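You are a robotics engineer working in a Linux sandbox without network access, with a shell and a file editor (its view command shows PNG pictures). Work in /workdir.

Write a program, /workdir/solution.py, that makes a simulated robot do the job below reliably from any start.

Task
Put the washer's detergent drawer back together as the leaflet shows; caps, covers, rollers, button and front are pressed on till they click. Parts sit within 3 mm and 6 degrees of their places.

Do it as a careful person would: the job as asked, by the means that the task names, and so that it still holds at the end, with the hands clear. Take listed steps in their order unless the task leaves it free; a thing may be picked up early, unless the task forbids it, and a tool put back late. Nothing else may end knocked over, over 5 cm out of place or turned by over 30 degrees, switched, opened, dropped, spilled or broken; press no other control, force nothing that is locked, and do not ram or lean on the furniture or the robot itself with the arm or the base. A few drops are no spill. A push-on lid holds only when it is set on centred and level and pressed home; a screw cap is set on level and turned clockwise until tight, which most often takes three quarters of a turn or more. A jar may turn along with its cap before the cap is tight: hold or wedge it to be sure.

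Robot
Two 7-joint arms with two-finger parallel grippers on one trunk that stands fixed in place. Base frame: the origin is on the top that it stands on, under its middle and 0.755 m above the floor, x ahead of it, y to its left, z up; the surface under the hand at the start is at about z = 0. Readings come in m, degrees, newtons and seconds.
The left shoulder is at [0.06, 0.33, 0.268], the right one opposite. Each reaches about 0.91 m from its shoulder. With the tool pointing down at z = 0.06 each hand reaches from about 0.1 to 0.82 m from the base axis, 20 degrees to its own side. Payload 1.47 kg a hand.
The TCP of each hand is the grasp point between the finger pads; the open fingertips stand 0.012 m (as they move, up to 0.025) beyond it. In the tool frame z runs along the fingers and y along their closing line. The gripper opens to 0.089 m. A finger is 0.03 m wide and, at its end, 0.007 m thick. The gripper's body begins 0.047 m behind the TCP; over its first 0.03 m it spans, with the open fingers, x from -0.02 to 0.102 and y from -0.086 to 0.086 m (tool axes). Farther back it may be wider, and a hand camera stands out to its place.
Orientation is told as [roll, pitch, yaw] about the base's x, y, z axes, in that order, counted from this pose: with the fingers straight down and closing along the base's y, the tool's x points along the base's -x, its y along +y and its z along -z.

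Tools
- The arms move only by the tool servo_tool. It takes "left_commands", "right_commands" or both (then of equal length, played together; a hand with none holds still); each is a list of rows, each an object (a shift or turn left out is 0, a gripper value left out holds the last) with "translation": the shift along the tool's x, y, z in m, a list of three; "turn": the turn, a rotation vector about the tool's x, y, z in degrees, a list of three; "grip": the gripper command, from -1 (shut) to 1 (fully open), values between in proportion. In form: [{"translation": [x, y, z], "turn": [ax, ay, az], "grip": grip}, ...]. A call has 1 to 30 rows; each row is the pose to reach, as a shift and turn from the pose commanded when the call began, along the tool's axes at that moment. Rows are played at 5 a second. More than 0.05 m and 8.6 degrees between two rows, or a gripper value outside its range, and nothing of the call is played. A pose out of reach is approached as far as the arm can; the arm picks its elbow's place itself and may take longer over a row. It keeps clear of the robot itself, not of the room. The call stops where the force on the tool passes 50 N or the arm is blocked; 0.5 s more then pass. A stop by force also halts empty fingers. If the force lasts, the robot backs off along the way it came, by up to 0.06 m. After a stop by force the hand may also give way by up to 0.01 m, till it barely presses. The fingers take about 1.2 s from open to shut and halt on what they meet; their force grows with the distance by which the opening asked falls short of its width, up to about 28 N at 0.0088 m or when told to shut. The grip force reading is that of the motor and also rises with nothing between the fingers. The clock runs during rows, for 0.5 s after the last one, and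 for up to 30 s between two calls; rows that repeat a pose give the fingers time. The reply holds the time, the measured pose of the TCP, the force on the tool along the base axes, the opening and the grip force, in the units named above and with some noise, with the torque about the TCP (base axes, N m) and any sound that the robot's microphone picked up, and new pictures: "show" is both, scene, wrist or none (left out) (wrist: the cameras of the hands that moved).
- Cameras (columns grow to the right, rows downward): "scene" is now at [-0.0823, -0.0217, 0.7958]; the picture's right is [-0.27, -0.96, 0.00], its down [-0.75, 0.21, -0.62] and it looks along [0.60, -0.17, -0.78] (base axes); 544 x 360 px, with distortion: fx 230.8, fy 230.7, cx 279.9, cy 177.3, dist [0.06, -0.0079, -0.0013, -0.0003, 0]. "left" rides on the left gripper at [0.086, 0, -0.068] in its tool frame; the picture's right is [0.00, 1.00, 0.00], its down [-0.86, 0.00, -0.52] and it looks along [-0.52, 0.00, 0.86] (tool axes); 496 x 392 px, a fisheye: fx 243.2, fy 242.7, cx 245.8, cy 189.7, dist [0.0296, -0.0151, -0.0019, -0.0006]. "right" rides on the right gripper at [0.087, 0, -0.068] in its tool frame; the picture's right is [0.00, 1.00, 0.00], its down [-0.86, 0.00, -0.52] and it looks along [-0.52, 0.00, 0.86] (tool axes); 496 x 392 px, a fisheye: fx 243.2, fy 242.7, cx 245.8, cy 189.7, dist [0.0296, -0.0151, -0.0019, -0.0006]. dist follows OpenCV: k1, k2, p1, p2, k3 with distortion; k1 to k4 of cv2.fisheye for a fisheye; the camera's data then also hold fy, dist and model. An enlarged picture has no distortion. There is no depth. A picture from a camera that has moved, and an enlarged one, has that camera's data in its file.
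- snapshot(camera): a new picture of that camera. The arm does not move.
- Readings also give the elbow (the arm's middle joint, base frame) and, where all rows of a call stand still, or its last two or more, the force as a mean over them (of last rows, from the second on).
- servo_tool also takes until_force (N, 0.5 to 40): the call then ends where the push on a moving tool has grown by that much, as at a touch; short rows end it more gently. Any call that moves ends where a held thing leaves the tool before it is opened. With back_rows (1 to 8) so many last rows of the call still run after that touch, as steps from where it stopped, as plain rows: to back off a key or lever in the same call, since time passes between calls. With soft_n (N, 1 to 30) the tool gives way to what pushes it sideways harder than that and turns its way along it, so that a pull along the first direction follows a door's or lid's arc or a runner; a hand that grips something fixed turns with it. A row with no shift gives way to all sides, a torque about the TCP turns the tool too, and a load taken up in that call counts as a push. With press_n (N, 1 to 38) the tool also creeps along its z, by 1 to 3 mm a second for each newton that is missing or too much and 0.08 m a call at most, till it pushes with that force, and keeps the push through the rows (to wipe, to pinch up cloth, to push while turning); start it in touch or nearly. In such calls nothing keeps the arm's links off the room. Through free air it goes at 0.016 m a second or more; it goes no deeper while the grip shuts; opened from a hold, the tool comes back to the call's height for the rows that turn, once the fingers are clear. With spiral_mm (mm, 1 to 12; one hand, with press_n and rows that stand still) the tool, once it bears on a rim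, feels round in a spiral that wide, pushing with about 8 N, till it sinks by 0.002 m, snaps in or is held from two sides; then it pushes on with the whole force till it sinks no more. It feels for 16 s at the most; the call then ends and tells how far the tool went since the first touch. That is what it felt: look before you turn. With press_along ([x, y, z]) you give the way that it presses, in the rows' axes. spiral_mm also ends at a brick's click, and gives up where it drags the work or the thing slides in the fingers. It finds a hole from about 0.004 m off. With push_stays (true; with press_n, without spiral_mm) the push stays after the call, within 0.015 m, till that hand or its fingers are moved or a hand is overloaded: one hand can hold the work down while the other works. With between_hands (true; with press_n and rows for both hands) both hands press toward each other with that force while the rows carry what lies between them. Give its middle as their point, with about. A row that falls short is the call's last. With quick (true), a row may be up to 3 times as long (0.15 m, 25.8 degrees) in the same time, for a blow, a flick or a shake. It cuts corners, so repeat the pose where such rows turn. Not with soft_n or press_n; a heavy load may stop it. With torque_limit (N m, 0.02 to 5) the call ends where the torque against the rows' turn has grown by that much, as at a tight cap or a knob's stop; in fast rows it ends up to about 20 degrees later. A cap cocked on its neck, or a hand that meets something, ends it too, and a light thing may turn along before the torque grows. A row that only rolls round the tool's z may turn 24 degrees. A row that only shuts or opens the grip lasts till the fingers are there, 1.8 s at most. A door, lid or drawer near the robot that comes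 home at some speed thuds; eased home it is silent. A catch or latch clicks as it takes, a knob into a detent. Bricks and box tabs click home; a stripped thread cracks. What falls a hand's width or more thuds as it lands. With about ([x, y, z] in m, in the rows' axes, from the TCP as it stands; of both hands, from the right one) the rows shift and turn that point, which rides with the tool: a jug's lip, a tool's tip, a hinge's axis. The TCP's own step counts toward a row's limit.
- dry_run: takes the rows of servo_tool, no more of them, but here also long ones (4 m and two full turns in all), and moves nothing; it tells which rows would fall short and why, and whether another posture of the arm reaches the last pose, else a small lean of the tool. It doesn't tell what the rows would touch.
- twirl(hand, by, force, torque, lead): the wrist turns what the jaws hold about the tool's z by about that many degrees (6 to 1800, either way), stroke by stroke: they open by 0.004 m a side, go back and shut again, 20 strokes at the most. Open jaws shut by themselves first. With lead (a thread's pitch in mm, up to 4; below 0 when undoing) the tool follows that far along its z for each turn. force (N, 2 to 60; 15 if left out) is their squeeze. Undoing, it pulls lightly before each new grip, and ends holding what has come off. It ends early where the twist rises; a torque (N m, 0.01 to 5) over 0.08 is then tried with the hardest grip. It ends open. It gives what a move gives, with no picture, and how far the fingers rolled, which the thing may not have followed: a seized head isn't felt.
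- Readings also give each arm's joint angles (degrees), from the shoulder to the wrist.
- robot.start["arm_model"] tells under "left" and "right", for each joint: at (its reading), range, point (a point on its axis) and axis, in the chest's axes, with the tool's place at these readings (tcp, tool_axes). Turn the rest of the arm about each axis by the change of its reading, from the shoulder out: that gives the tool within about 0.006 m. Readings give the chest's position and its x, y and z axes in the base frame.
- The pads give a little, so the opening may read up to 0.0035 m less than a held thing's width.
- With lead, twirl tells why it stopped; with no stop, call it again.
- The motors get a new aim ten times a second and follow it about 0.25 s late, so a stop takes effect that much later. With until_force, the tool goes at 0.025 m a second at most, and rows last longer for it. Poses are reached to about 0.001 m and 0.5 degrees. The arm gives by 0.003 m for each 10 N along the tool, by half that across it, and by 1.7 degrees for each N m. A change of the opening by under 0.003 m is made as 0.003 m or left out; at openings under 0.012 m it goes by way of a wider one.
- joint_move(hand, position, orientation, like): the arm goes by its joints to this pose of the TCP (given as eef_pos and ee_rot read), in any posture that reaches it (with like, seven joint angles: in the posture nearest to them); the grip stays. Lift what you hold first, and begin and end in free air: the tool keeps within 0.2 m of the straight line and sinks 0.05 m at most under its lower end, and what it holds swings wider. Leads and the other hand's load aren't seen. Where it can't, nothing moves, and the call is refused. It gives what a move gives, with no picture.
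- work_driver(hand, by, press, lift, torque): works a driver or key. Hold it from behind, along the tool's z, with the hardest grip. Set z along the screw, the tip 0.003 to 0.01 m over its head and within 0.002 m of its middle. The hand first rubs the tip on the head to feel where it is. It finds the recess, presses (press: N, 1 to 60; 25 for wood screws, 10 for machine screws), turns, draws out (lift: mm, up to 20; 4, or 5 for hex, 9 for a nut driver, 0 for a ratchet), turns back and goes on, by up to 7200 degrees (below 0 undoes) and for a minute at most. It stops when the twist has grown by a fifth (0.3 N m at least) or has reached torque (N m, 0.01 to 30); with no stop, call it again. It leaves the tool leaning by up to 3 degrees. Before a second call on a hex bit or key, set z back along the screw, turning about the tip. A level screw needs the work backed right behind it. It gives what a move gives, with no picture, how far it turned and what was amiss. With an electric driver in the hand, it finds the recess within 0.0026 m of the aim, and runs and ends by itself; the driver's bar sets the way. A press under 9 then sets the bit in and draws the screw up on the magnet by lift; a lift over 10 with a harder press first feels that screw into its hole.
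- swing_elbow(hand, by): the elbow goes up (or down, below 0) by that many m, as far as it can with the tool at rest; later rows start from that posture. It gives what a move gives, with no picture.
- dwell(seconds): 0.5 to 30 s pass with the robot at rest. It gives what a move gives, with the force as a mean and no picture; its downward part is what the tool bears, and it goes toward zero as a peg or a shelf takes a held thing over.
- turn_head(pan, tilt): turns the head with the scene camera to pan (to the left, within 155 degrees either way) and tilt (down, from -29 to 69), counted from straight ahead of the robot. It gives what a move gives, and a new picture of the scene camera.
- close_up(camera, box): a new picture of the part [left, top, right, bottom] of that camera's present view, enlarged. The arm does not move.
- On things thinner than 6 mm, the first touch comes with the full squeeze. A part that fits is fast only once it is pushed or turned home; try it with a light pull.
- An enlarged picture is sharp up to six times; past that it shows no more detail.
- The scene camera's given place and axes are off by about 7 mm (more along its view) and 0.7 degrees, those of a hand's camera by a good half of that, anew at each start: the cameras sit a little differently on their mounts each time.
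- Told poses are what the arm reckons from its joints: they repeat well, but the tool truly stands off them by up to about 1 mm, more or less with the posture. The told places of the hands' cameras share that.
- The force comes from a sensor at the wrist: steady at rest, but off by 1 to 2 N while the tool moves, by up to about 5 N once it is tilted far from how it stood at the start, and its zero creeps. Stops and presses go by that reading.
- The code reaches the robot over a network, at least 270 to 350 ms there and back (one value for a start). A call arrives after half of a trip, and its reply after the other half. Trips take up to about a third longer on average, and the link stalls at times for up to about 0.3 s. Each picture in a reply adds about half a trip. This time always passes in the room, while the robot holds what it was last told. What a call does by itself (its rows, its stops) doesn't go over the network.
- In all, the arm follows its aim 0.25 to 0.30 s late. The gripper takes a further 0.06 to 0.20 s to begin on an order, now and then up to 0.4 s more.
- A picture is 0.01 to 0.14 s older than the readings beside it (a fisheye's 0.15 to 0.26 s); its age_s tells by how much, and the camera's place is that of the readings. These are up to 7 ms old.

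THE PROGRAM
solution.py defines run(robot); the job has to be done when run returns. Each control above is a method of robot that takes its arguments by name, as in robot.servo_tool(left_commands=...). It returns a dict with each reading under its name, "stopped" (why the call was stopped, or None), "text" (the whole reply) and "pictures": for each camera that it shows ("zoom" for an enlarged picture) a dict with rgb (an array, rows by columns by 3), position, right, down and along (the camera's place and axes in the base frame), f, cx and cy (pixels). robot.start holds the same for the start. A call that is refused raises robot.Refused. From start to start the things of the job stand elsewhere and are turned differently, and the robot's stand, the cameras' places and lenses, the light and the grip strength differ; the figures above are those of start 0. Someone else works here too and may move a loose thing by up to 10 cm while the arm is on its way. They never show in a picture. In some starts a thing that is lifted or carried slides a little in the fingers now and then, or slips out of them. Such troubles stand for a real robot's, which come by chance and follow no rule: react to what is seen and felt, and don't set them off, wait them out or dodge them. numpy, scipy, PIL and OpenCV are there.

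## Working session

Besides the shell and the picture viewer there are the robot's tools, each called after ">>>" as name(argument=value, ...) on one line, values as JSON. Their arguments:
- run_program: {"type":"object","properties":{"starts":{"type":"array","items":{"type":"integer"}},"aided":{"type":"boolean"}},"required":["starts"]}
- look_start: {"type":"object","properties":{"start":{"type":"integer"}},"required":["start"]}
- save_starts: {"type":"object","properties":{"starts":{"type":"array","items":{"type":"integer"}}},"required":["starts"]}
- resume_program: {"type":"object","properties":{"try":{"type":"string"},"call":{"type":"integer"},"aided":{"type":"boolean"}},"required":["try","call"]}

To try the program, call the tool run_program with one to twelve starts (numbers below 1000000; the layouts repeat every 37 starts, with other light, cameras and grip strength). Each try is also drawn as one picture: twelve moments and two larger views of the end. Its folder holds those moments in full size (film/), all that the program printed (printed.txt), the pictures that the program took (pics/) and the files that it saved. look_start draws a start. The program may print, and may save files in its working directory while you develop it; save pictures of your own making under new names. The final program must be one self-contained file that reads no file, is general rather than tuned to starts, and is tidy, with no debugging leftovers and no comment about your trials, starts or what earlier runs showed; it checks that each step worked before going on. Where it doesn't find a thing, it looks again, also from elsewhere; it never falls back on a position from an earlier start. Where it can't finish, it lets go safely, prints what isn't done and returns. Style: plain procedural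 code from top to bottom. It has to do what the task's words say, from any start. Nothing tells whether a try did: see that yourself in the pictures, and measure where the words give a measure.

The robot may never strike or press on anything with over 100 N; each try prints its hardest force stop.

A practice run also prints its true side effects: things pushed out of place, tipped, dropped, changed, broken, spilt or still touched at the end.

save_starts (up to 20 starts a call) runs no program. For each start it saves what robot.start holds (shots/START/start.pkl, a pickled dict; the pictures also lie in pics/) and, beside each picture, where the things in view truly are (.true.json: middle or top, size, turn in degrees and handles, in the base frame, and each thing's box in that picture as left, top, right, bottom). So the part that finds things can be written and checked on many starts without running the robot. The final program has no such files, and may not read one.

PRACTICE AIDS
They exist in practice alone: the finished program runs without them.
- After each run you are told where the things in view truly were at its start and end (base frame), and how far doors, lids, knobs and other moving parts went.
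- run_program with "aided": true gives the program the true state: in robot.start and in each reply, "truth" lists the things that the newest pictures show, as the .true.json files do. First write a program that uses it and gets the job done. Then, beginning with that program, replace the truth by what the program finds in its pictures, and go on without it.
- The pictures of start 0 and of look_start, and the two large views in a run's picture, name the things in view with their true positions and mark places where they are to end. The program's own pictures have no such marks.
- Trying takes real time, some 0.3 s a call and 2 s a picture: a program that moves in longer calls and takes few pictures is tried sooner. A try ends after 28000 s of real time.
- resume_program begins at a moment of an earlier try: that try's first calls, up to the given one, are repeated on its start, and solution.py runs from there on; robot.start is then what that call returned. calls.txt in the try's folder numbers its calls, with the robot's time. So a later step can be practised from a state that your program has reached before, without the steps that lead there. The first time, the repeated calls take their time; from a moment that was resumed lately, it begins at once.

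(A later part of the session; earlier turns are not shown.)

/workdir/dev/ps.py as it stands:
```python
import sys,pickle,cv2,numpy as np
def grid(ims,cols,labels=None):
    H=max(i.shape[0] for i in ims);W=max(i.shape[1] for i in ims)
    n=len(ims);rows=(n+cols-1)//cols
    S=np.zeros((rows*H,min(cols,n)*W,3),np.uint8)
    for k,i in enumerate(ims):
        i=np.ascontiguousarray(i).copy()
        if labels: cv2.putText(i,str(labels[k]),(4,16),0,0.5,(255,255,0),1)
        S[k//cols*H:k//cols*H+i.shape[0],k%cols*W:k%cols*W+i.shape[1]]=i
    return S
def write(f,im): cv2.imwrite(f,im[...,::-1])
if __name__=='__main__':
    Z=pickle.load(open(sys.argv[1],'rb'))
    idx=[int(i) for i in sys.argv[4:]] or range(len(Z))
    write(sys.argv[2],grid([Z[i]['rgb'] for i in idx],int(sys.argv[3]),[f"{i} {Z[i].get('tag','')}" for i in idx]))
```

```bash
cd /workdir; cat src/d_job.py; cat dev/x_log.py dev/build.sh dev/ds.py dev/common.py
```

```text
# ---------------------------------------------------------------------------------- the things


def part(shape, colour, repeat, host, seat, entry, grips, heel=0, short=0, press=None):
    """repeat: the turn after which it looks the same (0: round). seat: its place on its host. entry: the height
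    over the seat at which it meets the host. grips: (point between the pads, fingertips' depth past it, yaw, width).
    heel: half its length, if it goes in one end first. short: how far over its seat the fingers have to let go.
    press: the opening and the points with which it is pressed till it clicks."""
    return {"shape": shape, "colour": colour, "repeat": repeat, "host": host, "seat": frame(seat), "entry": entry,
            "grips": grips, "heel": heel, "short": short, "press": press, "pose": None, "done": False}


def divider(shape, colour, x, y):
    return part(shape, colour, 180, "drawer", (x, y, 3), 39, [((0, 0, 50), 9, 90, 3)])


def cup(colour, y):
    return part(CUP, colour, 360, "drawer", (46, y, 3), 39, [((0, 0, 46.5), 5.5, 0, 42.8)], heel=50)


def cap(colour):
    return part(CAP, colour, 0, colour + " cup", (-28, 0, 2.4), 40, [((0, 0, 52), 10, 0, 18)], short=10, press=(0, [(0, 0, 62)]))


def cover(colour):
    return part(COVER, colour, 180, colour + " cup", (22, 0, 45), 7, [((0, 0, 18), 7, 0, 4)], heel=25, press=(0, [(0, 0, 26)]))


def roller(y):
    return part(ROLLER, "black", 0, "drawer", (-116, y, 23.5), 15.5, [((0, 0, 7), 5.5, 0, 24)], press=(11, [(-4, 0, 14)]))


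def kit():
    """The drawer and its parts, in the leaflet's order."""
    return {
        "drawer": part(DRAWER, "white", 360, None, (0, 0, 0), 0, []),
        "red divider": divider(NARROW_DIVIDER, "red", -55, -53),
        "grey divider": divider(WIDE_DIVIDER, "grey", -70, 0),
        "teal divider": divider(WIDE_DIVIDER, "teal", 20, 0),
        "blue cup": cup("blue", 53), "yellow cup": cup("yellow", -53),
        "blue cap": cap("blue"), "yellow cap": cap("yellow"),
        "blue cover": cover("blue"), "yellow cover": cover("yellow"),
        "button": part(BUTTON, "orange", 0, "drawer", (-65, 53, 33), 14, [((0, 0, 22), 9, 0, 30)], press=(0, [(0, 0, 28)])),
        "left roller": roller(59), "right roller": roller(-59),
        "front": part(FRONT, "white", 360, "drawer", (112, 0, 4), 30, [((0, 0, 58), 12, 90, 22)], press=(0, [(0, 0, 70)]))}


things = {}


def others(*names):
    """Shapes and poses of all known things but the named ones."""
    return [(thing["shape"], thing["pose"]) for name, thing in things.items() if name not in names and thing["pose"] is not None]


def riders(name):
    """The parts that have been fitted to this thing, and to those."""
    return [rider for other, thing in things.items() if thing["host"] == name and thing["done"] for rider in [other] + riders(other)]


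def set_pose(name, pose):
    """Notes where the thing is now; what is fitted to it goes along."""
    for rider in riders(name):
        things[rider]["pose"] = pose @ inv(things[name]["pose"]) @ things[rider]["pose"]
    things[name]["pose"] = pose


def centre(name):
    return carry(things[name]["pose"], things[name]["shape"]["middle"])


def seat(name):
    return things[things[name]["host"]]["pose"] @ things[name]["seat"]


def refit(name, views, slack, basis=None):
    thing = things[name]
    return fit(thing["shape"], thing["colour"], thing["pose"], views, slack, basis, others(name))


def clearance(pose, width, obstacles):
    """The gap between the hand at this tool pose and the nearest of the obstacles, 20 at the most."""
    boxes = np.array(hand_boxes(width) + [box(20, 104, -18, 18, -110, -50)])
    gap = 20.0
    for shape, place in obstacles:
        points = carry(inv(pose) @ place, shape["skin"])
        points = points[(points[:, 2] < 45) & (np.abs(points[:, 1]) < 110) & (np.abs(points[:, 0] - 32) < 92)][:, None]
        if len(points):
            gap = min(gap, np.maximum(boxes[:, 0] - points, points - boxes[:, 1]).max(2).min())
    return gap


# ---------------------------------------------------------------------------------- finding

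TRAY = 5


def search(name, views):
    """The best pose of the thing, standing anywhere in the first view, and its support in all views."""
    thing, around = things[name], others(name, *riders(name))
    shape, colour, repeat = thing["shape"], thing["colour"], thing["repeat"]
    step = 5 if shape["radius"] > 80 else 10
    restings = [raised(spin(yaw), 0 if name == "drawer" else TRAY) for yaw in range(0, repeat or 1, step)]
    slack = [5, 5, 5, 0.5, 0.5, 3] if name == "drawer" else [3, 3, 0, 0, 0, 5 * bool(repeat)]
    poses = candidates(shape, colour, views[0], restings, around)
    if repeat == 360:
        poses += [pose @ spin(180) for pose in poses[:2]]
    found = [(None, 0)]
    for pose in poses:
        pose, seen = fit(shape, colour, pose, views[:1], slack, others=around)
        found.append((pose, np.mean([seen] + [fit(shape, colour, pose, [view], [2, 2, 0, 0, 0, bool(repeat)], others=around)[1] for view in views[1:]])))
    note(name, sorted(round(float(f[1]), 2) for f in found)[::-1][:6])
    return max(found, key=lambda entry: entry[1])


def calibrate(camera, views, drawer_slack, lens_slack):
    """Finds how the camera sits on its mount, and its colour cast, from views of the drawer."""
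    lens, pose, around = lenses[camera], things["drawer"]["pose"], others("drawer")
    slack = np.r_[[max(1, 1.3 * lens_slack[0], np.radians(lens_slack[3]) * norm(eye_pose(views[0])[:3, 3] - pose[:3, 3]))] * 3, [lens_slack[3]] * 3]
    matches = [match(DRAWER, refit("drawer", [view], slack)[0], view, around, 2.5) for view in views]
    if drawer_slack:
        pose = frame(pose[:3, 3] * [1, 1, 0], yaw_of(pose) * Z)
    for scatter in 6, 1, 0.7:
        basis = frame(pose[:3, 3])
        twist = solve(pose, views, matches, drawer_slack * LEVEL, basis, scatter, lens_slack)
        pose = nudged(basis, twist[:6]) @ pose
        lens["correction"] = lens["correction"] @ frame(twist[6:9], twist[9:])
        matches = [match(DRAWER, pose, view, around, 2.5) for view in views]
    set_pose("drawer", pose)
    return support(DRAWER, "white", pose, views, around)


def balance(view):
    """Takes the camera's colour cast from the drawer, which is grey."""
    pixels = project(view, carry(things["drawer"]["pose"], DRAWER["skin"] * [0.7, 0.7, 0] + 30 * Z))
    columns, rows = np.round(pixels[in_picture(view, pixels)]).astype(int).T
    colours = smooth(view)[rows, columns]
    lenses[view["camera"]]["white"] = np.median(colours / colours.mean(1, keepdims=True), 0)
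    for colour in COLOURS:
        view.pop(colour, None)


# ---------------------------------------------------------------------------------- handling

CLEAR = 92      # the height over all parts, at which things are carried


def travel(hand, goal, height, **options):
    """Goes up to that height of the TCP, across, and down to the goal."""
    here = aims[hand]
    height = max(height, min(here[2, 3], goal[2, 3]))
    way = [raised(pose, height - pose[2, 3]) for pose in (here, goal) if pose[2, 3] < height - 1]
    if norm(here[:2, 3] - goal[:2, 3]) < 8 and norm(turn_of(inv(here) @ goal)) < 8:
        way = []
    reply = move(hand, *way, goal, **options)
    trim_aim(hand)
    return reply


def grip_pose(grip, yaw, lean, shift=0):
    """The tool's pose in the part's frame."""
    point, depth, _, width = grip
    return tool_pose(point, yaw, lean) @ frame((shift, 0, depth - fingertip(width)))


def choose_grip(hand, name):
    """The best way to take the part so that it can be fitted: the tool's pose in the part's frame, the opening."""
    thing, choices = things[name], []
    target, around = seat(name), others(name)
    for grip in thing["grips"]:
        width = grip[3]
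        for yaw in (grip[2], grip[2] + 180) if thing["repeat"] else range(0, 360, 15):
            for lean in 0, 10, 20:
                for shift in (0, 4, -4) if "roller" in name else (0,):
                    hold = grip_pose(grip, yaw, lean, shift)
                    take = thing["pose"] @ hold
                    if not (reaches(hand, take) and reaches(hand, raised(take, 100))):
                        continue
                    room = clearance(take, width + 12, around)
                    for turn in range(0, 360, thing["repeat"] or 90):
                        put = target @ spin(turn if thing["repeat"] else turn - yaw) @ hold
                        if reaches(hand, put) and reaches(hand, raised(put, 70)):
                            gap = clearance(raised(put, thing["short"]), width + 6, around)
                            cost = (lean / 5 + abs(shift) / 4 + 3 * max(0, 4 - room) + 3 * max(0, 2.5 - gap) + abs(stance(hand, put)[6] - 180) / 60
                                    + abs(stance(hand, take)[6] - stance(hand, put)[6]) / 90)
                            choices.append((cost, hold, width, inv(target) @ put @ inv(hold), room, gap))
    return min(choices, key=lambda choice: choice[0]) if choices else None


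def heard_click(reply):
    return "click" in reply["text"]


def pick(hand, name):
    thing = things[name]
    cost, hold, width, turned, room, gap = choose_grip(hand, name)
    note(name, "grip", round(cost, 1), stance(hand, thing["pose"] @ hold).round(), round(room, 1), round(gap, 1))
    hover = raised(thing["pose"] @ hold, 50)
    aside = min((hover @ frame(side * 60 * Y) for side in (-1, 1)), key=lambda pose: norm(pose[:3, 3] - SHOULDER[hand]))
    views = []
    for pose in raised(aside, max(0, CLEAR + 25 - aside[2, 3])), hover:
        travel(hand, pose, CLEAR + 25, width=70)
        views.append(look(hand, centre(name), thing["shape"]["radius"] + 25))
    before = thing["pose"]
    thing["pose"], seen = refit(name, views, [3, 3, 0.5, 0.7, 0.7, 3 * bool(thing["repeat"])])
    note(name, "seen", round(seen, 2), delta(before, thing["pose"]), off_truth(name), draw=(views[0], [name]))
    if seen < 0.4:
        return None
    thing["pose"] = frame(carry(thing["pose"], thing["grips"][0][0]), yaw_of(thing["pose"]) * Z) @ frame(-np.array(thing["grips"][0][0]))
    take = thing["pose"] @ hold
    move(hand, raised(take, 28), width=max(width + 12, 14), rest=4)
    reply = move(hand, take, pace=5, until_force=5)
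    if reply["stopped"]:
        note(name, "down", delta(take, tool(hand)), reply=reply)
        return None
    reply = set_fingers(hand, 0)
    hold = inv(thing["pose"]) @ tool(hand)
    note(name, "gripped", reply=reply)
    move(hand, raised(aims[hand], 20), pace=10, rest=0)
    return hold, width, turned


def measure_at_seat(hand, name, hold):
    """Measures the host and the held part in the same pictures; returns the tool's pose in the part's frame."""
    thing = things[name]
    host = thing["host"]
    thing["pose"] = tool(hand) @ inv(hold)
    views = [look(hand, seat(name)[:3, 3] + thing["entry"] * Z, 110), look(hand, centre(name) - 8 * Z, thing["shape"]["radius"] + 22)]
    before = things["drawer"]["pose"]
    pose, seen = refit("drawer", views, [2, 2, 0.4, 0.15, 0.15, 1])
    set_pose("drawer", pose)
    note("drawer", round(seen, 2), delta(before, pose))
    if seen < 0.4:
        return None
    if host != "drawer":
        before = things[host]["pose"]
        pose, seen = refit(host, views, [0.7, 0.5, 0.3, 0.2, 0.2, 0.5])
        set_pose(host, pose)
        note(host, round(seen, 2), delta(things["drawer"]["pose"] @ things[host]["seat"], pose))
    afar = look("scene", (centre(name) + centre("drawer")) / 2, 100)
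    before = lenses["scene"]["correction"]
    seen = calibrate("scene", [afar], 0, [0, 0, 0, 0.15, 0.15, 0])
    note("head", round(seen, 2), delta(before, lenses["scene"]["correction"]))
    before, basis = thing["pose"], tool(hand) @ frame(15 * Z)
    thing["pose"], seen = refit(name, [views[1], afar], [2.5, 0.7, 2, 0.4, 2.5, 0.5], basis)
    note(name, "in hand", round(seen, 2), round(support(thing["shape"], thing["colour"], thing["pose"], [afar], others(name)), 2),
         delta(basis, thing["pose"] @ inv(before) @ basis), draw=(afar, [name, host]))
    note(draw=(views[1], [name, host]))
    return inv(thing["pose"]) @ tool(hand) if seen > 0.4 else None


def enter(hand, name, hold, turned):
    """Feels the part into the mouth of its seat; returns its pose at the seat, or None."""
    thing = things[name]
    heel, entry, depth = thing["heel"], thing["entry"], 4.5
    if heel:
        shifts = [(0, side) for side in (0, 0.6, -0.6, 1.2, -1.2, 1.8, -1.8)]
        tipped = frame((heel - 2.5, 0, 0), (6 if heel > 40 else 10) * Y) @ frame(-heel * X)
    else:
        shifts = [(0, 0)] + [radius * bearing(angle)[:2] for radius in (1.5, 2.7) for angle in range(0, 360, 60)]
        tipped = np.eye(4)
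    for shift in shifts:
        target = seat(name) @ frame((*shift, 0))
        put = target @ tipped @ turned @ hold
        move(hand, raised(put, entry + 7), raised(put, entry + 2), pace=5, rest=0)
        reply = move(hand, raised(put, entry - depth), pace=1.5, until_force=3)
        note(name, "enter", np.round(shift, 1), delta(raised(target @ tipped, entry), tool(hand) @ inv(turned @ hold)), reply=reply)
        if tool(hand)[2, 3] - put[2, 3] < entry - depth + 1.8:
            if heel:
                target = target @ frame(1.2 * X)
                move(hand, raised(target @ frame(2.5 * X) @ tipped @ turned @ hold, entry - depth + 0.7), pace=2, rest=0)
                reply = move(hand, raised(target @ turned @ hold, entry - depth + 0.7), pace=1.5, until_force=5)
                note(name, "level", delta(raised(target, entry), tool(hand) @ inv(turned @ hold)), reply=reply)
            return target @ turned
    return None


def press(hand, name, yaw, clicked):
    """Presses on the part with the fingertips, ever harder, till it clicks home."""
    thing = things[name]
    gape, spots = thing["press"]
    for spot in spots:
        top = tool_pose(carry(seat(name), spot) + fingertip(gape) * Z, yaw)
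        away = bearing(outward(hand, top[:3, 3]))
        move(hand, raised(top, 14 + thing["short"]), width=gape, rest=6)
        rest = force(hand)
        reply = move(hand, raised(top, -2), pace=2.5, until_force=3)
        note(name, "touch", delta(top, tool(hand)), reply=reply)
        clicked |= heard_click(reply)
        for push in 10, 20, 30, 39, 39:
            # The arm gives under the push, upward and outward; the command makes up for both.
            sunk = raised(top, tool(hand)[2, 3] - top[2, 3])
            goal = frame(sunk[:3, 3] - 0.3 * push * (Z + away), 0.04 * push * np.cross(Z, away)) @ frame(-sunk[:3, 3]) @ sunk
            reply = move(hand, goal, pace=2)
            note(name, "press", push, delta(top, tool(hand)), reply=reply)
            clicked |= heard_click(reply)
            if clicked and push > 10:
                break
        move(hand, raised(top, tool(hand)[2, 3] - top[2, 3]), raised(top, 30), pace=8, rest=0)
    return clicked


def place(hand, name, hold, width, turned):
    thing = things[name]
    over = max(thing["entry"], 38 if name == "front" else 0, 50 if "cap" in name else 0, 20) + 12
    reply = travel(hand, raised(seat(name) @ turned @ hold, over), CLEAR + hold[2, 3], pace=30)
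    note(name, "carried", reply=reply)
    if abs(opening(hand) - width) > 2.5:
        return False
    hold = measure_at_seat(hand, name, hold)
    if hold is None:
        return False
    if name == "front":
        move(hand, *[raised(seat(name) @ frame(2 * X) @ turned @ hold, height) for height in (44, 36)], pace=4, until_force=4)
    target = enter(hand, name, hold, turned)
    if target is None:
        return False
    put = target @ hold
    reply = move(hand, raised(put, thing["short"] or -1.5), pace=3, until_force=6)
    note(name, "in", delta(put, tool(hand)), reply=reply)
    clicked = heard_click(reply)
    set_fingers(hand, max(12, width + 6))
    thing["pose"], thing["done"] = seat(name) @ turned, True
    move(hand, raised(aims[hand], 30))
    if thing["press"]:
        press(hand, name, stance(hand, put)[6], clicked)
    move(hand, raised(aims[hand], max(0, CLEAR + 25 - aims[hand][2, 3])) @ frame(35 * Y), width=70, rest=3)
    views = [look(hand, centre(name), thing["shape"]["radius"] + 50)]
    set_pose("drawer", refit("drawer", views, [2, 2, 0.4, 0.15, 0.15, 1])[0])
    views.append(look("scene", centre(name), 100))
    calibrate("scene", views[1:], 0, [0, 0, 0, 0.15, 0.15, 0])
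    pose, seen = refit(name, views, [1, 1, 3, 1, 1, 1])
    note(name, "after", round(seen, 2), delta(thing["pose"], pose), off_truth(name), draw=(views[0], [name]))
    return seen > 0.4


def run(robot):
    connect(robot)
    things.clear()
    things.update(kit())
    for hand in SHOULDER:
        if tool(hand)[2, 3] < 340:
            move(hand, raised(tool(hand), 350 - tool(hand)[2, 3]))
    unfold("left", (400, 440, 340))
    unfold("right", (520, -250, 340))
    hand, spot = "right", np.array([540, -200, 20.0])
    move(hand, viewpoint(spot, 400, 180, 12, -6), pace=45)
    views = [look(hand, spot, 290)]
    things["drawer"]["pose"], seen = search("drawer", views)
    for yaw, slant, lean, distance in (250, 25, 0, 300), (180, 5, -15, 230), (110, 25, 0, 300), (150, 35, 12, 250):
        move(hand, viewpoint(centre("drawer"), distance, yaw, slant, lean), pace=45)
        views.append(look(hand, centre("drawer"), 150))
    seen = calibrate(hand, views[::-1], 20, [5, 5, 5, 0.6, 0.6, 0.6])
    balance(views[2])
    note("calibrated", round(seen, 2), delta(np.eye(4), lenses[hand]["correction"]), lenses[hand]["white"].round(2))
    for y, names in (-480, ["front", "red divider", "grey divider", "teal divider", "left roller", "right roller"]), (90, [
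            "blue cup", "yellow cup", "blue cover", "yellow cover", "blue cap", "yellow cap", "button"]):
        spot, views = np.array([520, y, 20.0]), []
        for yaw in (140, 180) if y < 0 else (270, 210):
            move(hand, viewpoint(spot, 330, yaw, 25, 0), pace=45)
            views.insert(0, look(hand, spot, 190))
        if y < 0:
            view = look("scene", centre("drawer"), 150)
            seen = calibrate("scene", [view], 0, [7, 7, 12, 0.7, 0.7, 0.7])
            balance(view)
            note("head", round(seen, 2), delta(np.eye(4), lenses["scene"]["correction"]), lenses["scene"]["white"].round(2), draw=(view, ["drawer"]))
        for name in names:
            things[name]["pose"], seen = search(name, views)
            note(name, round(seen, 2), off_truth(name))
        note(draw=(views[0], names))
    for name in list(things)[1:]:
        held = pick(hand, name)
        if not (held and place(hand, name, *held)):
            print("failed", name)
            look("scene", centre("drawer"), 300)
            break
    move(hand, raised(aims[hand], 120))


# ---- development only
import pickle as _pickle, re as _re, traceback as _tb
_LOG=open('log.txt','w'); _N=[0]; _CALLS=[]
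_NAMES={'detergent drawer':'drawer','liquid gate':'teal divider','powder baffle':'grey divider','prewash divider':'red divider','bleach cup':'yellow cup','softener cup':'blue cup','yellow siphon cap':'yellow cap','blue siphon cap':'blue cap','yellow cup cover':'yellow cover','blue cup cover':'blue cover','guide roller':'roller','release button':'button','drawer front panel':'front','detergent drawer leaflet':'stand'}
_TRUTH={}
def delta(a,b):
    d=inv(a)@b; return '['+' '.join('%.1f'%v for v in np.r_[d[:3,3],turn_of(d)])+']'
def off_truth(name):
    c=[t for k,t in _TRUTH.items() if _NAMES.get(t['name'])==name.replace('left ','').replace('right ','')]
    if not c or things[name]['pose'] is None: return '?'
    t=min(c,key=lambda t:norm(np.array(t['centre'])*1000-centre(name)))
    return 'off %s yaw %.1f tilt %s'%((centre(name)-np.array(t['centre'])*1000).round(1).tolist(),(yaw_of(things[name]['pose'])-t['yaw']+180)%180-90,t['tilt'])
def note(*a,reply=None,draw=None,hand='right'):
    s=' '.join(str(round(x,2) if isinstance(x,float) else x) for x in a)
    if reply is not None:
        extra=[l for l in reply['text'].split('\n') if not _re.match(r'(time_s|left[_ ]|right[_ ]|chest |head pan)',l)]
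        s+=' F%s w%.1f/%.1f '%(reply.get(hand+'_contact_force'),1000*reply['left_width'],1000*reply['right_width'])+' '.join(e.replace('the force on the tool changed by as much as was asked; the commanded pose now lies on the row\'s line, as far along as the tool got','UF') for e in extra)
    if draw is not None:
        v,names=draw; im=v['rgb'].copy()
        for k,n in enumerate(names):
            if things[n]['pose'] is not None:
                for u in outline(things[n]['shape'],things[n]['pose'],v,others(n))[1].round().astype(int): im[u[1],u[0]]=((255,0,255),(0,255,255))[k%2]
        _N[0]+=1; cv2.imwrite('d%03d.png'%_N[0],im[...,::-1]); s+=' <d%d>'%_N[0]
    _LOG.write('%d %.0f %s\n'%(len(_CALLS),link['time_s'],s)); _LOG.flush()
_ask=ask
def ask(name,**k):
    try: r=_ask(name,**k)
    except Exception as e:
        _CALLS.append((name,k,e.args)); raise
    _CALLS.append((name,k,r))
    for t in r.get('truth') or []:
        key=t['name']
        if key=='guide roller': key+=str(sum(1 for u in r['truth'][:r['truth'].index(t)] if u['name']==key))
        _TRUTH[key]=t
    if r.get('stopped') and 'as much as was asked' not in str(r['stopped']): _LOG.write('%d STOP %s\n'%(len(_CALLS),r['stopped']))
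    for l in r['text'].split('\n'):
        if _re.search('sound|heard|short',l): _LOG.write('%d TEXT %s\n'%(len(_CALLS),l[:200]))
    return r
_run=run
def run(robot):
    try: _run(robot)
    except Exception:
        _LOG.write(_tb.format_exc()); raise
    finally:
        _LOG.flush(); _pickle.dump((dict(robot.start),_CALLS),open('calls.pkl','wb'))
#!/bin/sh
cd /workdir; cat src/[a-z]_*.py dev/x_log.py $1 > solution.py; python3 -m py_compile solution.py
import sys,cv2
from ps import *
ims=[];lab=[]
for a in sys.argv[2:]:
    d,*idx=a.split(':')
    for i in idx: ims.append(cv2.imread(f'../runs/{d}/d{int(i):03d}.png')[...,::-1]);lab.append(f'{d[-4:]} d{i}')
write('a.png',grid(ims,int(sys.argv[1]),lab))
import sys,pickle,glob,time
import numpy as np,cv2
from ps import grid,write
def load(*parts):
    g={'__name__':'sol'}
    src=''.join(open(f).read() for f in sorted(glob.glob('/workdir/src/[a-z]_*.py')))
    open('/tmp/sol_dev.py','w').write(src)
    exec(compile(src,'/tmp/sol_dev.py','exec'),g); return g
NAMES={'detergent drawer':'drawer','liquid gate':'teal divider','powder baffle':'grey divider','prewash divider':'red divider','bleach cup':'yellow cup','softener cup':'blue cup','yellow siphon cap':'yellow cap','blue siphon cap':'blue cap','yellow cup cover':'yellow cover','blue cup cover':'blue cover','guide roller':'roller','release button':'button','drawer front panel':'front'}
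def true_poses(G,truth):
    out=[]
    for t in truth:
        if t['name'] in NAMES:
            n=NAMES[t['name']]
            T=G['frame']((t['centre'][0]*1000,t['centre'][1]*1000,t['foot_top_z'][0]*1000),(0,0,t['yaw']-90))
            if n=='drawer': T=T@G['frame']((3,0,0))
            out.append((n,T,t))
    return out
```

```bash
cd /workdir; cut -c1-190 runs/013_start4/log.txt
```

```text
7 14 drawer [0.66, 0.64, 0.63, 0.63, 0.49, 0.47]
15 34 calibrated 0.79 [4.4 3.8 11.5 0.7 -0.1 -0.2] [1.13 1.   0.88]
20 40 head 0.88 [9.1 -4.7 -10.8 -0.1 0.1 -0.2] [1.11 1.   0.89] <d1>
20 40 front [0.9, 0.9, 0.9, 0.9, 0.9, 0.9]
20 40 front 0.9 off [1.8, 0.5, 0.0] yaw -0.2 tilt 0
20 40 red divider [0.67, 0.66, 0.63, 0.55, 0.22, 0.09]
20 40 red divider 0.67 off [1.7, -0.6, 0.0] yaw 0.2 tilt 0
20 40 grey divider [0.78, 0.77, 0.63, 0.59, 0.44, 0.38]
20 40 grey divider 0.78 off [2.0, -0.0, 0.0] yaw 0.2 tilt 0
20 40 teal divider [0.74, 0.74, 0.35, 0.32, 0.25, 0.15]
20 40 teal divider 0.74 off [1.1, -0.2, 0.0] yaw 0.1 tilt 0
20 40 left roller [0.82, 0.8, 0.65, 0.52, 0.45, 0.41]
20 40 left roller 0.82 off [1.0, 0.2, 0.0] yaw 4.0 tilt 0
20 40 right roller [0.8, 0.65, 0.52, 0.45, 0.41, 0.36]
20 40 right roller 0.8 off [1.2, 0.2, 0.0] yaw 4.0 tilt 0
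20 40  <d2>
24 60 blue cup [0.78, 0.78, 0.69, 0.69, 0.43, 0.3]
24 60 blue cup 0.78 off [1.5, -0.1, 0.0] yaw 0.4 tilt 0
24 60 yellow cup [0.81, 0.81, 0.81, 0.71, 0.71, 0.32]
24 60 yellow cup 0.81 off [1.9, 0.5, -0.0] yaw -0.2 tilt 0
24 60 blue cover [0.82, 0.82, 0.55, 0.51, 0.37, 0.27]
24 60 blue cover 0.82 off [1.5, 0.1, 0.0] yaw -0.0 tilt 0
24 60 yellow cover [0.72, 0.71, 0.71, 0.43, 0.41, 0.16]
24 60 yellow cover 0.72 off [1.9, 0.2, 0.0] yaw 0.0 tilt 0
24 60 blue cap [0.8, 0.46, 0.32, 0.25, 0.2, 0.07]
24 60 blue cap 0.8 off [1.4, -0.1, 0.0] yaw 0.0 tilt 0
24 60 yellow cap [0.83, 0.51, 0.21, 0.19, 0.11, 0.08]
24 60 yellow cap 0.83 off [1.1, 0.3, 0.0] yaw 0.0 tilt 0
24 60 button [0.59, 0.28, 0.27, 0.21, 0.12, 0.07]
24 60 button 0.59 off [1.3, 0.2, 0.0] yaw 0.0 tilt 0
24 60  <d3>
24 60 red divider grip 1.5 [ 532. -481.   71.    0.   -0.    0.   86.] 20.0 3.0
28 81 red divider seen 0.93 [0.3 0.2 -0.6 -0.2 -0.0 -0.5] off [2.1, -0.4, -0.6] yaw -0.3 tilt 0 <d4>
31 88 red divider gripped F[-2.5, 0.3, 1.0] w88.8/2.8 
33 93 red divider carried F[0.1, -0.2, 0.3] w88.8/2.8 
35 93 drawer 0.86 [-0.1 0.0 -0.1 0.1 -0.1 -0.0]
36 93 head 0.87 [0.0 0.0 0.0 -0.0 0.0 -0.0]
36 93 red divider in hand 0.63 0.78 [0.5 -1.0 -1.4 -0.6 0.4 -0.1] <d5>
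36 93  <d6>
38 98 red divider enter [0 0] [0.2 -0.2 -4.8 -0.2 0.2 0.0] F[0.2, 0.0, 0.4] w88.8/2.8 
39 102 red divider in [-0.5 -0.9 -2.0 -0.2 0.2 -0.0] F[0.3, -0.2, 0.8] w88.8/2.8 stopped in row 13 (right hand): UF
44 107 red divider after 0.76 [0.6 -0.5 0.7 -1.2 -0.2 -0.4] off [0.9, -1.0, -1.7] yaw 0.2 tilt 0 <d7>
44 107 grey divider grip 1.5 [ 527. -555.   71.    0.   -0.    0.   86.] 20.0 9.0
48 113 grey divider seen 0.86 [-0.6 0.6 -0.1 0.1 0.2 -0.8] off [1.4, -0.6, -0.1] yaw -0.6 tilt 0 <d8>
51 120 grey divider gripped F[-0.3, -0.4, 0.6] w88.8/2.8 
53 126 grey divider carried F[0.4, 0.0, 0.2] w88.8/2.8 
55 126 drawer 0.79 [0.1 -0.3 0.3 -0.1 0.0 -0.0]
56 126 head 0.85 [0.0 0.0 0.0 0.0 0.0 -0.0]
56 126 grey divider in hand 0.64 0.83 [0.8 -1.1 -0.9 -0.5 -0.1 0.1] <d9>
56 126  <d10>
58 132 grey divider enter [0 0] [0.6 0.4 -4.4 -0.1 0.1 0.1] F[0.1, -0.2, 0.4] w88.8/2.8 
59 135 grey divider in [0.1 -0.9 -2.1 -0.1 0.1 -0.1] F[0.3, 0.2, 0.9] w88.8/2.8 stopped in row 13 (right hand): UF
64 140 grey divider after 0.7 [-0.4 -0.3 0.3 0.3 -0.1 0.1] off [1.0, -0.4, -1.0] yaw 0.2 tilt 0 <d11>
64 140 teal divider grip 1.5 [ 521. -635.   71.    0.   -0.    0.   86.] 20.0 9.0
68 147 teal divider seen 0.86 [-0.9 0.0 0.0 -0.3 0.5 -0.7] off [1.7, -0.4, -0.0] yaw -0.6 tilt 0 <d12>
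71 154 teal divider gripped F[-1.0, 0.1, 0.7] w88.8/2.8 
73 160 teal divider carried F[0.3, 0.1, 0.3] w88.8/2.8 
75 160 drawer 0.88 [-0.5 -0.4 0.2 -0.2 -0.1 -0.1]
76 160 head 0.86 [0.0 0.0 0.0 -0.0 0.0 -0.0]
76 160 teal divider in hand 0.66 0.81 [0.3 -0.8 -0.5 0.1 -0.4 -0.7] <d13>
76 160  <d14>
78 166 teal divider enter [0 0] [0.1 0.4 -4.5 -0.1 -0.0 0.0] F[0.5, 0.1, 0.2] w88.8/2.8 
79 170 teal divider in [-0.3 -0.5 -1.6 0.0 0.1 -0.0] F[0.2, 0.1, 1.2] w88.8/2.8 stopped in row 13 (right hand): UF
84 175 teal divider after 0.75 [-0.6 -0.1 0.9 0.2 0.7 -0.5] off [1.2, -0.6, -1.2] yaw 0.1 tilt 0 <d15>
84 175 blue cup grip 0.1 [477.  33.  70.   0.  -0.   0. 180.] 10.4 2.8
88 182 blue cup seen 0.92 [-0.4 0.1 -0.6 0.2 -0.0 -0.3] off [1.2, -0.1, -0.6] yaw 0.1 tilt 0 <d16>
91 188 blue cup gripped F[0.3, -0.1, 0.8] w88.8/42.4 
93 194 blue cup carried F[0.6, -0.2, 0.4] w88.8/42.4 
95 194 drawer 0.84 [-0.3 0.8 -0.1 -0.1 -0.1 -0.0]
96 194 head 0.86 [0.0 0.0 0.0 -0.0 -0.0 0.0]
96 194 blue cup in hand 0.79 0.73 [-0.1 -0.4 -0.6 0.1 -0.3 0.1] <d17>
96 194  <d18>
98 199 blue cup enter [0 0] [0.8 -0.3 -4.5 0.0 -0.3 0.2] F[0.4, 0.0, 0.0] w88.8/42.4 
100 203 blue cup level [0.3 -0.2 -3.8 -0.0 0.0 0.1] F[0.2, -0.1, 0.1] w88.8/42.4 
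101 206 blue cup in [0.9 0.2 -1.0 0.1 -0.1 -0.2] F[1.1, 0.0, 3.3] w88.8/42.4 
106 211 blue cup after 0.84 [0.5 -0.7 1.1 -0.7 -0.1 0.4] off [0.7, 0.0, -1.2] yaw -0.1 tilt 0 <d19>
106 211 yellow cup grip 0.1 [477. -40.  70.   0.  -0.   0. 180.] 20.0 2.8
110 216 yellow cup seen 0.96 [-0.8 -0.1 -0.7 0.3 0.0 0.3] off [1.1, 0.3, -0.7] yaw 0.1 tilt 0 <d20>
113 224 yellow cup gripped F[0.1, -0.1, 0.6] w88.8/42.4 
115 229 yellow cup carried F[-0.2, 0.2, -0.1] w88.8/42.4 
117 229 drawer 0.91 [-0.1 -0.1 -0.0 0.1 -0.1 -0.1]
118 229 head 0.86 [0.0 0.0 0.0 0.0 0.0 -0.0]
118 229 yellow cup in hand 0.84 0.84 [0.2 -0.5 -0.6 -0.3 -0.0 0.0] <d21>
118 229  <d22>
120 235 yellow cup enter [0 0] [0.5 0.2 -4.4 -0.2 0.0 0.1] F[0.1, -0.2, -0.1] w88.8/42.4 
122 238 yellow cup level [0.8 -0.5 -3.8 -0.2 -0.2 0.1] F[0.2, -0.3, 0.2] w88.8/42.4 
123 242 yellow cup in [1.0 -0.4 -1.0 -0.3 -0.0 -0.2] F[-0.2, -0.4, 3.6] w88.8/42.4 
128 246 yellow cup after 0.88 [0.3 -0.8 0.9 -0.6 0.3 -0.1] off [1.2, 0.3, -1.3] yaw 0.1 tilt 0 <d23>
128 246 blue cap grip 0.2 [438. 107.  72.   0.  -0.   0. 180.] 20.0 2.5
132 254 blue cap seen 0.95 [0.2 -0.3 0.9 0.1 0.3 -0.0] off [1.8, -0.4, 0.9] yaw -0.0 tilt 0 <d24>
135 261 blue cap gripped F[0.2, -0.4, 0.8] w88.8/18.0 
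137 266 blue cap carried F[0.2, -0.4, 0.6] w88.8/18.0 
139 266 drawer 0.82 [-0.1 0.3 -0.0 -0.0 0.0 0.1]
139 266 blue cup 0.92 [0.2 -0.3 -0.1 -0.1 -0.0 0.3]
140 266 head 0.85 [-0.0 0.0 0.0 -0.0 -0.0 0.0]
140 266 blue cap in hand 0.8 0.74 [-0.4 0.2 0.7 0.5 0.3 -0.0] <d25>
140 266  <d26>
142 272 blue cap enter [0 0] [0.1 0.2 -4.7 0.3 -0.2 -0.1] F[-0.2, -0.4, 0.5] w88.8/18.0 
143 275 blue cap in [0.2 0.0 -9.7 0.3 0.3 -0.0] F[-0.1, -0.2, 0.8] w88.8/18.0 
147 283 blue cap touch [0.6 0.3 -7.9 0.2 0.0 0.1] F[-0.1, -0.5, 1.4] w88.8/0.0 stopped in row 9 (right hand): UF
148 284 blue cap press 10 [-0.8 0.4 -7.9 0.0 -0.1 0.1] F[1.1, -0.3, 4.8] w88.8/0.0 
149 286 blue cap press 20 [-1.6 1.0 -7.9 0.1 -0.2 0.1] F[2.0, 0.1, 8.8] w88.8/0.0 
150 288 blue cap press 30 [-2.6 1.4 -7.7 0.2 0.2 0.2] F[4.4, 1.1, 12.4] w88.8/0.0 
151 TEXT heard: snap
151 289 blue cap press 39 [-4.8 1.7 -6.7 0.0 -0.2 0.1] F[4.0, 1.1, 15.6] w88.8/0.0 heard: snap
152 290 blue cap press 39 [-4.9 1.7 -6.6 0.0 -0.1 0.1] F[4.5, 1.1, 16.7] w88.8/0.0 
156 294 blue cap after 0.75 [1.2 -0.2 7.1 -0.3 -0.0 0.5] off [-0.0, -0.7, -6.6] yaw 0.5 tilt 0 <d27>
156 294 yellow cap grip 0.2 [494. 107.  72.   0.  -0.   0. 180.] 20.0 2.5
160 301 yellow cap seen 0.94 [0.3 -0.7 0.3 0.1 -0.0 -0.0] off [1.4, -0.4, 0.3] yaw -0.0 tilt 0 <d28>
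163 308 yellow cap gripped F[0.1, -0.2, 0.9] w88.8/18.0 
165 314 yellow cap carried F[-0.2, -0.1, 0.6] w88.8/18.0 
167 314 drawer 0.87 [0.1 0.1 -0.1 -0.0 0.0 0.0]
167 314 yellow cup 0.94 [0.7 -0.3 -0.0 0.0 0.0 -0.0]
168 314 head 0.89 [-0.0 -0.0 -0.0 0.0 -0.0 0.0]
168 314 yellow cap in hand 0.83 0.77 [-0.0 0.1 0.3 0.5 0.2 0.1] <d29>
168 314  <d30>
170 320 yellow cap enter [0 0] [0.2 -0.5 -5.0 -0.1 -0.1 0.1] F[0.3, -0.2, 0.6] w88.8/18.0 
171 323 yellow cap in [0.4 0.2 -9.6 -0.1 0.1 -0.1] F[-0.1, -0.3, 0.9] w88.8/18.0 
175 330 yellow cap touch [0.6 0.2 -7.9 -0.2 0.1 -0.1] F[-0.1, -0.5, 1.8] w88.8/0.0 stopped in row 8 (right hand): UF
176 332 yellow cap press 10 [-1.0 0.3 -7.9 0.0 0.0 -0.2] F[1.2, 0.1, 5.1] w88.8/0.0 
177 334 yellow cap press 20 [-2.4 0.4 -7.8 -0.0 -0.1 -0.1] F[2.7, 0.5, 8.7] w88.8/0.0 
178 335 yellow cap press 30 [-3.3 -0.0 -7.7 -0.0 -0.2 -0.0] F[3.8, -0.2, 12.5] w88.8/0.0 
179 337 yellow cap press 39 [-4.3 0.3 -7.7 0.0 0.3 -0.0] F[5.9, 0.1, 15.7] w88.8/0.0 
180 338 yellow cap press 39 [-4.3 0.2 -7.7 0.0 0.3 -0.0] F[5.8, 0.1, 15.7] w88.8/0.0 
184 342 yellow cap after 0.81 [-1.1 -0.5 8.4 -0.1 0.4 0.3] off [2.0, 0.8, -7.8] yaw 0.2 tilt 0 <d31>
184 342 blue cover grip 0.2 [580.  37.  41.   0.  -0.   0. 180.] 20.0 7.0
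188 349 blue cover seen 0.71 [0.6 0.2 -0.3 -0.1 -0.7 0.1] off [1.1, -0.1, -0.3] yaw 0.1 tilt 0 <d32>
191 356 blue cover gripped F[0.0, -0.2, 0.8] w88.8/4.0 
193 360 blue cover carried F[0.1, -0.3, 0.4] w88.8/4.0 
195 360 drawer 0.8 [0.4 -0.1 -0.4 0.1 0.1 0.1]
195 360 blue cup 0.8 [0.4 -0.3 -0.2 -0.1 -0.1 0.3]
196 360 head 0.85 [0.0 0.0 0.0 0.0 -0.0 -0.0]
196 360 blue cover in hand 0.68 0.61 [-0.1 0.7 0.3 -0.1 -0.4 0.0] <d33>
196 360  <d34>
198 367 blue cover enter [0 0] [0.9 -0.3 -4.1 0.3 -0.2 0.1] F[0.2, 0.0, 0.6] w88.8/4.0 
200 370 blue cover level [-0.2 0.2 -3.8 0.3 -0.0 -0.0] F[0.0, 0.0, 0.2] w88.8/4.0 
201 372 blue cover in [1.0 -0.4 -2.2 0.3 0.1 0.0] F[-1.0, -0.5, 5.5] w88.8/4.0 
205 380 blue cover touch [0.7 -0.0 -2.8 0.1 0.1 -0.1] F[0.1, 0.2, 1.7] w88.8/0.0 stopped in row 8 (right hand): UF
206 381 blue cover press 10 [-0.9 0.5 -2.5 -0.1 -0.0 0.0] F[0.0, 0.5, 5.2] w88.8/0.0 
207 383 blue cover press 20 [-1.8 0.6 -2.4 0.0 0.0 0.1] F[2.3, 0.9, 8.2] w88.8/0.0 
208 385 blue cover press 30 [-2.9 1.0 -2.2 0.1 0.3 0.1] F[4.5, 1.3, 12.0] w88.8/0.0 
209 386 blue cover press 39 [-3.9 1.1 -2.2 -0.1 -0.0 0.1] F[5.7, 1.1, 15.1] w88.8/0.0 
210 387 blue cover press 39 [-3.9 1.1 -2.2 -0.1 -0.0 0.1] F[5.6, 1.0, 15.1] w88.8/0.0 
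214 391 blue cover after 0.75 [-1.1 0.6 3.4 0.6 -0.0 -0.2] off [-0.4, 0.7, -2.8] yaw 0.5 tilt 0 <d35>
214 391 yellow cover grip 0.1 [580. -36.  41.   0.  -0.   0. 180.] 20.0 7.0
218 397 yellow cover seen 0.79 [0.8 0.3 -0.1 -0.4 -0.5 0.0] off [1.2, -0.2, -0.1] yaw 0.0 tilt 0 <d36>
221 404 yellow cover gripped F[0.1, -0.3, 0.9] w88.8/4.0 
223 409 yellow cover carried F[0.1, -0.2, 0.6] w88.8/4.0 
225 409 drawer 0.82 [-0.1 -0.4 0.3 -0.0 -0.0 -0.0]
225 409 yellow cup 0.66 [-1.2 -0.3 -0.0 0.0 -0.1 -0.5]
226 409 head 0.88 [-0.0 0.0 0.0 0.0 0.0 -0.0]
226 409 yellow cover in hand 0.74 0.73 [-0.2 0.1 -0.1 0.8 -2.0 0.3] <d37>
226 409  <d38>
228 415 yellow cover enter [0 0] [1.2 -0.1 -4.6 -0.0 -0.0 0.1] F[-0.1, -0.3, 0.5] w88.8/4.0 
230 418 yellow cover level [0.9 0.3 -3.2 0.1 -0.0 0.2] F[-0.1, -0.4, 0.6] w88.8/4.0 
231 420 yellow cover in [1.4 -0.2 -3.0 0.1 -0.1 -0.2] F[-0.4, -0.5, 1.6] w88.8/4.0 stopped in row 3 (right hand): UF
235 428 yellow cover touch [1.7 -0.8 -2.4 0.1 0.1 -0.2] F[0.0, -0.4, 1.2] w88.8/0.0 stopped in row 7 (right hand): UF
236 429 yellow cover press 10 [-0.5 -0.1 -2.2 0.3 0.1 -0.3] F[1.3, 0.1, 4.5] w88.8/0.0 
237 431 yellow cover press 20 [-1.2 -0.5 -2.2 0.0 0.2 -0.2] F[3.0, -0.4, 7.7] w88.8/0.0 
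238 432 yellow cover press 30 [-2.7 -0.2 -2.0 -0.1 0.1 -0.1] F[3.7, 0.2, 11.6] w88.8/0.0 
239 434 yellow cover press 39 [-3.6 -0.1 -1.8 0.0 0.0 -0.1] F[5.1, 0.6, 13.6] w88.8/0.0 
240 435 yellow cover press 39 [-3.7 -0.2 -1.7 -0.1 0.0 -0.1] F[4.7, -0.3, 15.3] w88.8/0.0 
244 439 yellow cover after 0.68 [-2.6 -0.3 3.0 0.5 -0.0 0.6] off [-1.3, -1.0, -2.4] yaw -0.4 tilt 0 <d39>
244 439 button grip 0.1 [571. 115.  43.   0.  -0.   0. 180.] 20.0 4.4
248 447 button seen 0.89 [-0.2 -0.3 0.2 0.1 0.1 -0.0] off [1.1, -0.1, 0.2] yaw 0.0 tilt 0 <d40>
251 454 button gripped F[0.0, -0.2, 0.8] w88.8/30.0 
253 459 button carried F[0.1, -0.4, 0.2] w88.8/30.0 
255 459 drawer 0.89 [0.6 0.6 -0.0 0.2 -0.1 0.1]
256 459 head 0.82 [0.0 0.0 0.0 0.0 -0.0 0.0]
256 459 button in hand 0.51 0.72 [0.7 -0.3 0.1 0.1 0.4 0.2] <d41>
256 459  <d42>
258 465 button enter [0 0] [0.4 -0.2 -4.1 -0.1 0.2 0.2] F[-0.2, -0.4, 0.6] w88.8/30.0 
259 467 button in [1.0 -0.2 -2.1 -0.1 -0.2 -0.2] F[-0.1, -0.7, 1.0] w88.8/30.0 stopped in row 5 (right hand): UF
263 474 button touch [1.2 -0.4 -2.3 -0.0 -0.1 -0.2] F[0.1, -0.7, 1.4] w88.8/0.0 stopped in row 7 (right hand): UF
264 476 button press 10 [0.0 -0.1 -2.3 -0.1 -0.1 -0.3] F[2.1, 1.2, 4.9] w88.8/0.0 
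265 478 button press 20 [-0.6 0.4 -1.9 -0.0 -0.2 -0.3] F[2.9, 0.7, 9.3] w88.8/0.0 
266 479 button press 30 [-1.0 0.4 -1.8 -0.2 -0.1 -0.2] F[4.9, 1.2, 13.3] w88.8/0.0 
267 481 button press 39 [-1.9 0.7 -1.9 -0.1 0.0 -0.2] F[5.9, 2.2, 17.6] w88.8/0.0 
268 482 button press 39 [-1.9 0.7 -1.9 -0.1 0.0 -0.2] F[5.8, 2.1, 17.8] w88.8/0.0 
272 486 button after 0.61 [-0.1 0.1 2.5 -0.2 0.5 0.2] off [1.9, -0.2, -1.8] yaw -0.6 tilt 0 <d43>
272 486 left roller grip 3.4 [ 587. -567.   32.    0.   -0.    0.  180.] 20.0 1.8
276 495 left roller seen 0.8 [1.1 -0.3 0.1 -0.1 -0.0 -0.0] off [1.1, -0.1, 0.1] yaw 4.0 tilt 0 <d44>
279 502 left roller gripped F[0.2, -0.3, 1.3] w88.8/24.0 
281 509 left roller carried F[0.0, -0.4, 0.5] w88.8/24.0 
283 509 drawer 0.93 [-0.3 0.3 -0.2 -0.0 -0.2 0.1]
284 509 head 0.89 [0.0 0.0 0.0 -0.0 -0.0 0.0]
284 509 left roller in hand 0.64 0.54 [-0.2 0.2 0.1 -0.0 0.2 -0.2] <d45>
284 509  <d46>
286 514 left roller enter [0 0] [0.5 -0.2 -5.4 -0.2 0.1 -0.1] F[-0.1, -0.2, 0.6] w88.8/24.0 
287 516 left roller in [0.5 -0.1 -2.2 -0.2 0.0 0.1] F[-0.1, -0.5, 1.7] w88.8/24.0 stopped in row 5 (right hand): UF
291 523 left roller touch [0.2 -0.1 -2.4 -0.3 0.3 0.1] F[-0.2, -0.2, 1.4] w88.8/10.8 stopped in row 7 (right hand): UF
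292 525 left roller press 10 [-1.4 0.9 -2.0 -0.0 0.1 0.2] F[-0.7, -0.4, 7.3] w88.8/11.2 
293 527 left roller press 20 [-1.5 1.0 -1.9 -0.1 0.1 0.0] F[0.7, 1.1, 12.2] w88.8/11.2 
294 528 left roller press 30 [-1.7 1.0 -1.8 -0.3 -0.0 0.1] F[2.3, 0.9, 16.5] w88.8/11.2 
295 TEXT heard: snap
295 530 left roller press 39 [-2.3 1.1 -1.0 -0.1 -0.0 0.1] F[4.3, 1.5, 19.2] w88.8/10.8 heard: snap
296 531 left roller press 39 [-2.4 1.1 -1.0 -0.0 0.1 0.1] F[3.9, 1.8, 21.0] w88.8/10.8 
300 535 left roller after 0.78 [-0.3 -0.0 0.5 -0.0 0.7 0.3] off [0.8, 0.4, -1.0] yaw 7.2 tilt 0 <d47>
300 535 right roller grip 3.4 [ 591. -503.   32.    0.   -0.    0.  180.] 20.0 1.8
304 544 right roller seen 0.82 [1.8 -0.8 0.8 -0.1 0.1 -0.0] off [2.0, -0.6, 0.8] yaw 4.0 tilt 0 <d48>
307 551 right roller gripped F[0.0, -0.4, 0.9] w88.8/24.0 
309 556 right roller carried F[0.1, -0.3, 0.7] w88.8/24.0 
311 556 drawer 0.91 [-0.0 0.3 0.1 -0.1 0.1 0.2]
312 556 head 0.88 [-0.0 0.0 0.0 0.0 -0.0 0.0]
312 556 right roller in hand 0.74 0.75 [-0.4 -0.4 0.7 0.1 0.4 -0.2] <d49>
312 556  <d50>
314 562 right roller enter [0 0] [0.6 -0.3 -4.5 -0.1 -0.1 -0.1] F[0.1, -0.3, 0.7] w88.8/24.0 
315 564 right roller in [0.4 0.2 -2.3 -0.1 0.1 0.1] F[0.0, -0.2, 1.5] w88.8/24.0 stopped in row 5 (right hand): UF
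319 571 right roller touch [0.4 0.7 -2.3 -0.1 -0.0 0.1] F[0.0, -0.4, 1.3] w88.8/10.8 stopped in row 7 (right hand): UF
320 573 right roller press 10 [-1.3 0.6 -2.2 0.1 -0.1 0.1] F[0.3, 0.2, 6.0] w88.8/11.2 
321 575 right roller press 20 [-1.9 0.3 -2.1 -0.1 0.1 0.1] F[2.1, 0.1, 12.0] w88.8/11.2 
322 576 right roller press 30 [-2.0 0.3 -2.1 -0.3 0.3 0.2] F[4.3, -1.8, 16.2] w88.8/11.2 
323 578 right roller press 39 [-2.1 0.5 -2.0 -0.1 0.4 -0.2] F[5.0, 0.9, 21.0] w88.8/11.2 
324 579 right roller press 39 [-2.2 0.5 -2.0 -0.1 0.4 -0.2] F[4.9, 1.0, 21.1] w88.8/11.2 
328 583 right roller after 0.83 [0.1 0.2 1.9 -0.2 0.8 0.3] off [0.7, -0.3, -2.3] yaw 3.0 tilt 0 <d51>
328 583 front grip 1.5 [ 459. -555.   76.    0.   -0.    0.   86.] 20.0 8.2
332 590 front seen 0.97 [1.4 -0.1 -0.6 -0.1 -0.5 0.1] off [1.8, -0.6, -0.7] yaw -0.1 tilt 0 <d52>
335 597 front gripped F[-0.2, -0.3, 0.4] w88.8/22.0 
337 603 front carried F[-0.2, -0.2, -0.5] w88.8/22.0 
339 603 drawer 0.87 [0.4 -1.2 0.6 -0.0 0.1 -0.1]
340 603 head 0.86 [0.0 0.0 0.0 0.1 0.1 -0.0]
340 603 front in hand 0.81 0.76 [1.4 -1.1 0.4 1.0 -0.5 -0.2] <d53>
340 603  <d54>
343 611 front enter [0 0] [0.3 0.3 -5.0 0.1 -0.2 -0.1] F[0.6, -0.5, -0.6] w88.8/22.0 
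344 614 front in [0.0 -0.8 -1.3 0.5 -0.2 0.0] F[-2.2, -0.9, 4.0] w88.8/22.0 
348 621 front touch [0.1 -0.2 -2.0 -0.1 0.3 0.0] F[-0.5, -0.4, 1.2] w88.8/0.0 stopped in row 7 (right hand): UF
349 623 front press 10 [0.1 1.1 -1.9 0.3 0.1 0.1] F[2.5, 0.2, 4.0] w88.8/0.0 
350 625 front press 20 [0.4 2.6 -1.7 -0.0 0.1 0.2] F[4.0, 0.6, 7.3] w88.8/0.0 
351 TEXT heard: snap
351 626 front press 30 [0.2 4.7 -0.9 0.0 0.0 0.2] F[3.2, 0.3, 10.4] w88.8/0.0 heard: snap
352 628 front press 39 [0.2 4.8 -0.9 0.1 0.0 0.2] F[4.2, 0.3, 15.0] w88.8/0.0 
353 629 front press 39 [0.2 4.8 -0.9 0.1 0.0 0.2] F[4.2, 0.3, 15.1] w88.8/0.0 
357 633 front after 0.85 [-0.5 -0.1 0.4 -0.2 0.2 -0.3] off [1.8, -1.1, -0.6] yaw 0.0 tilt 0 <d55>
```

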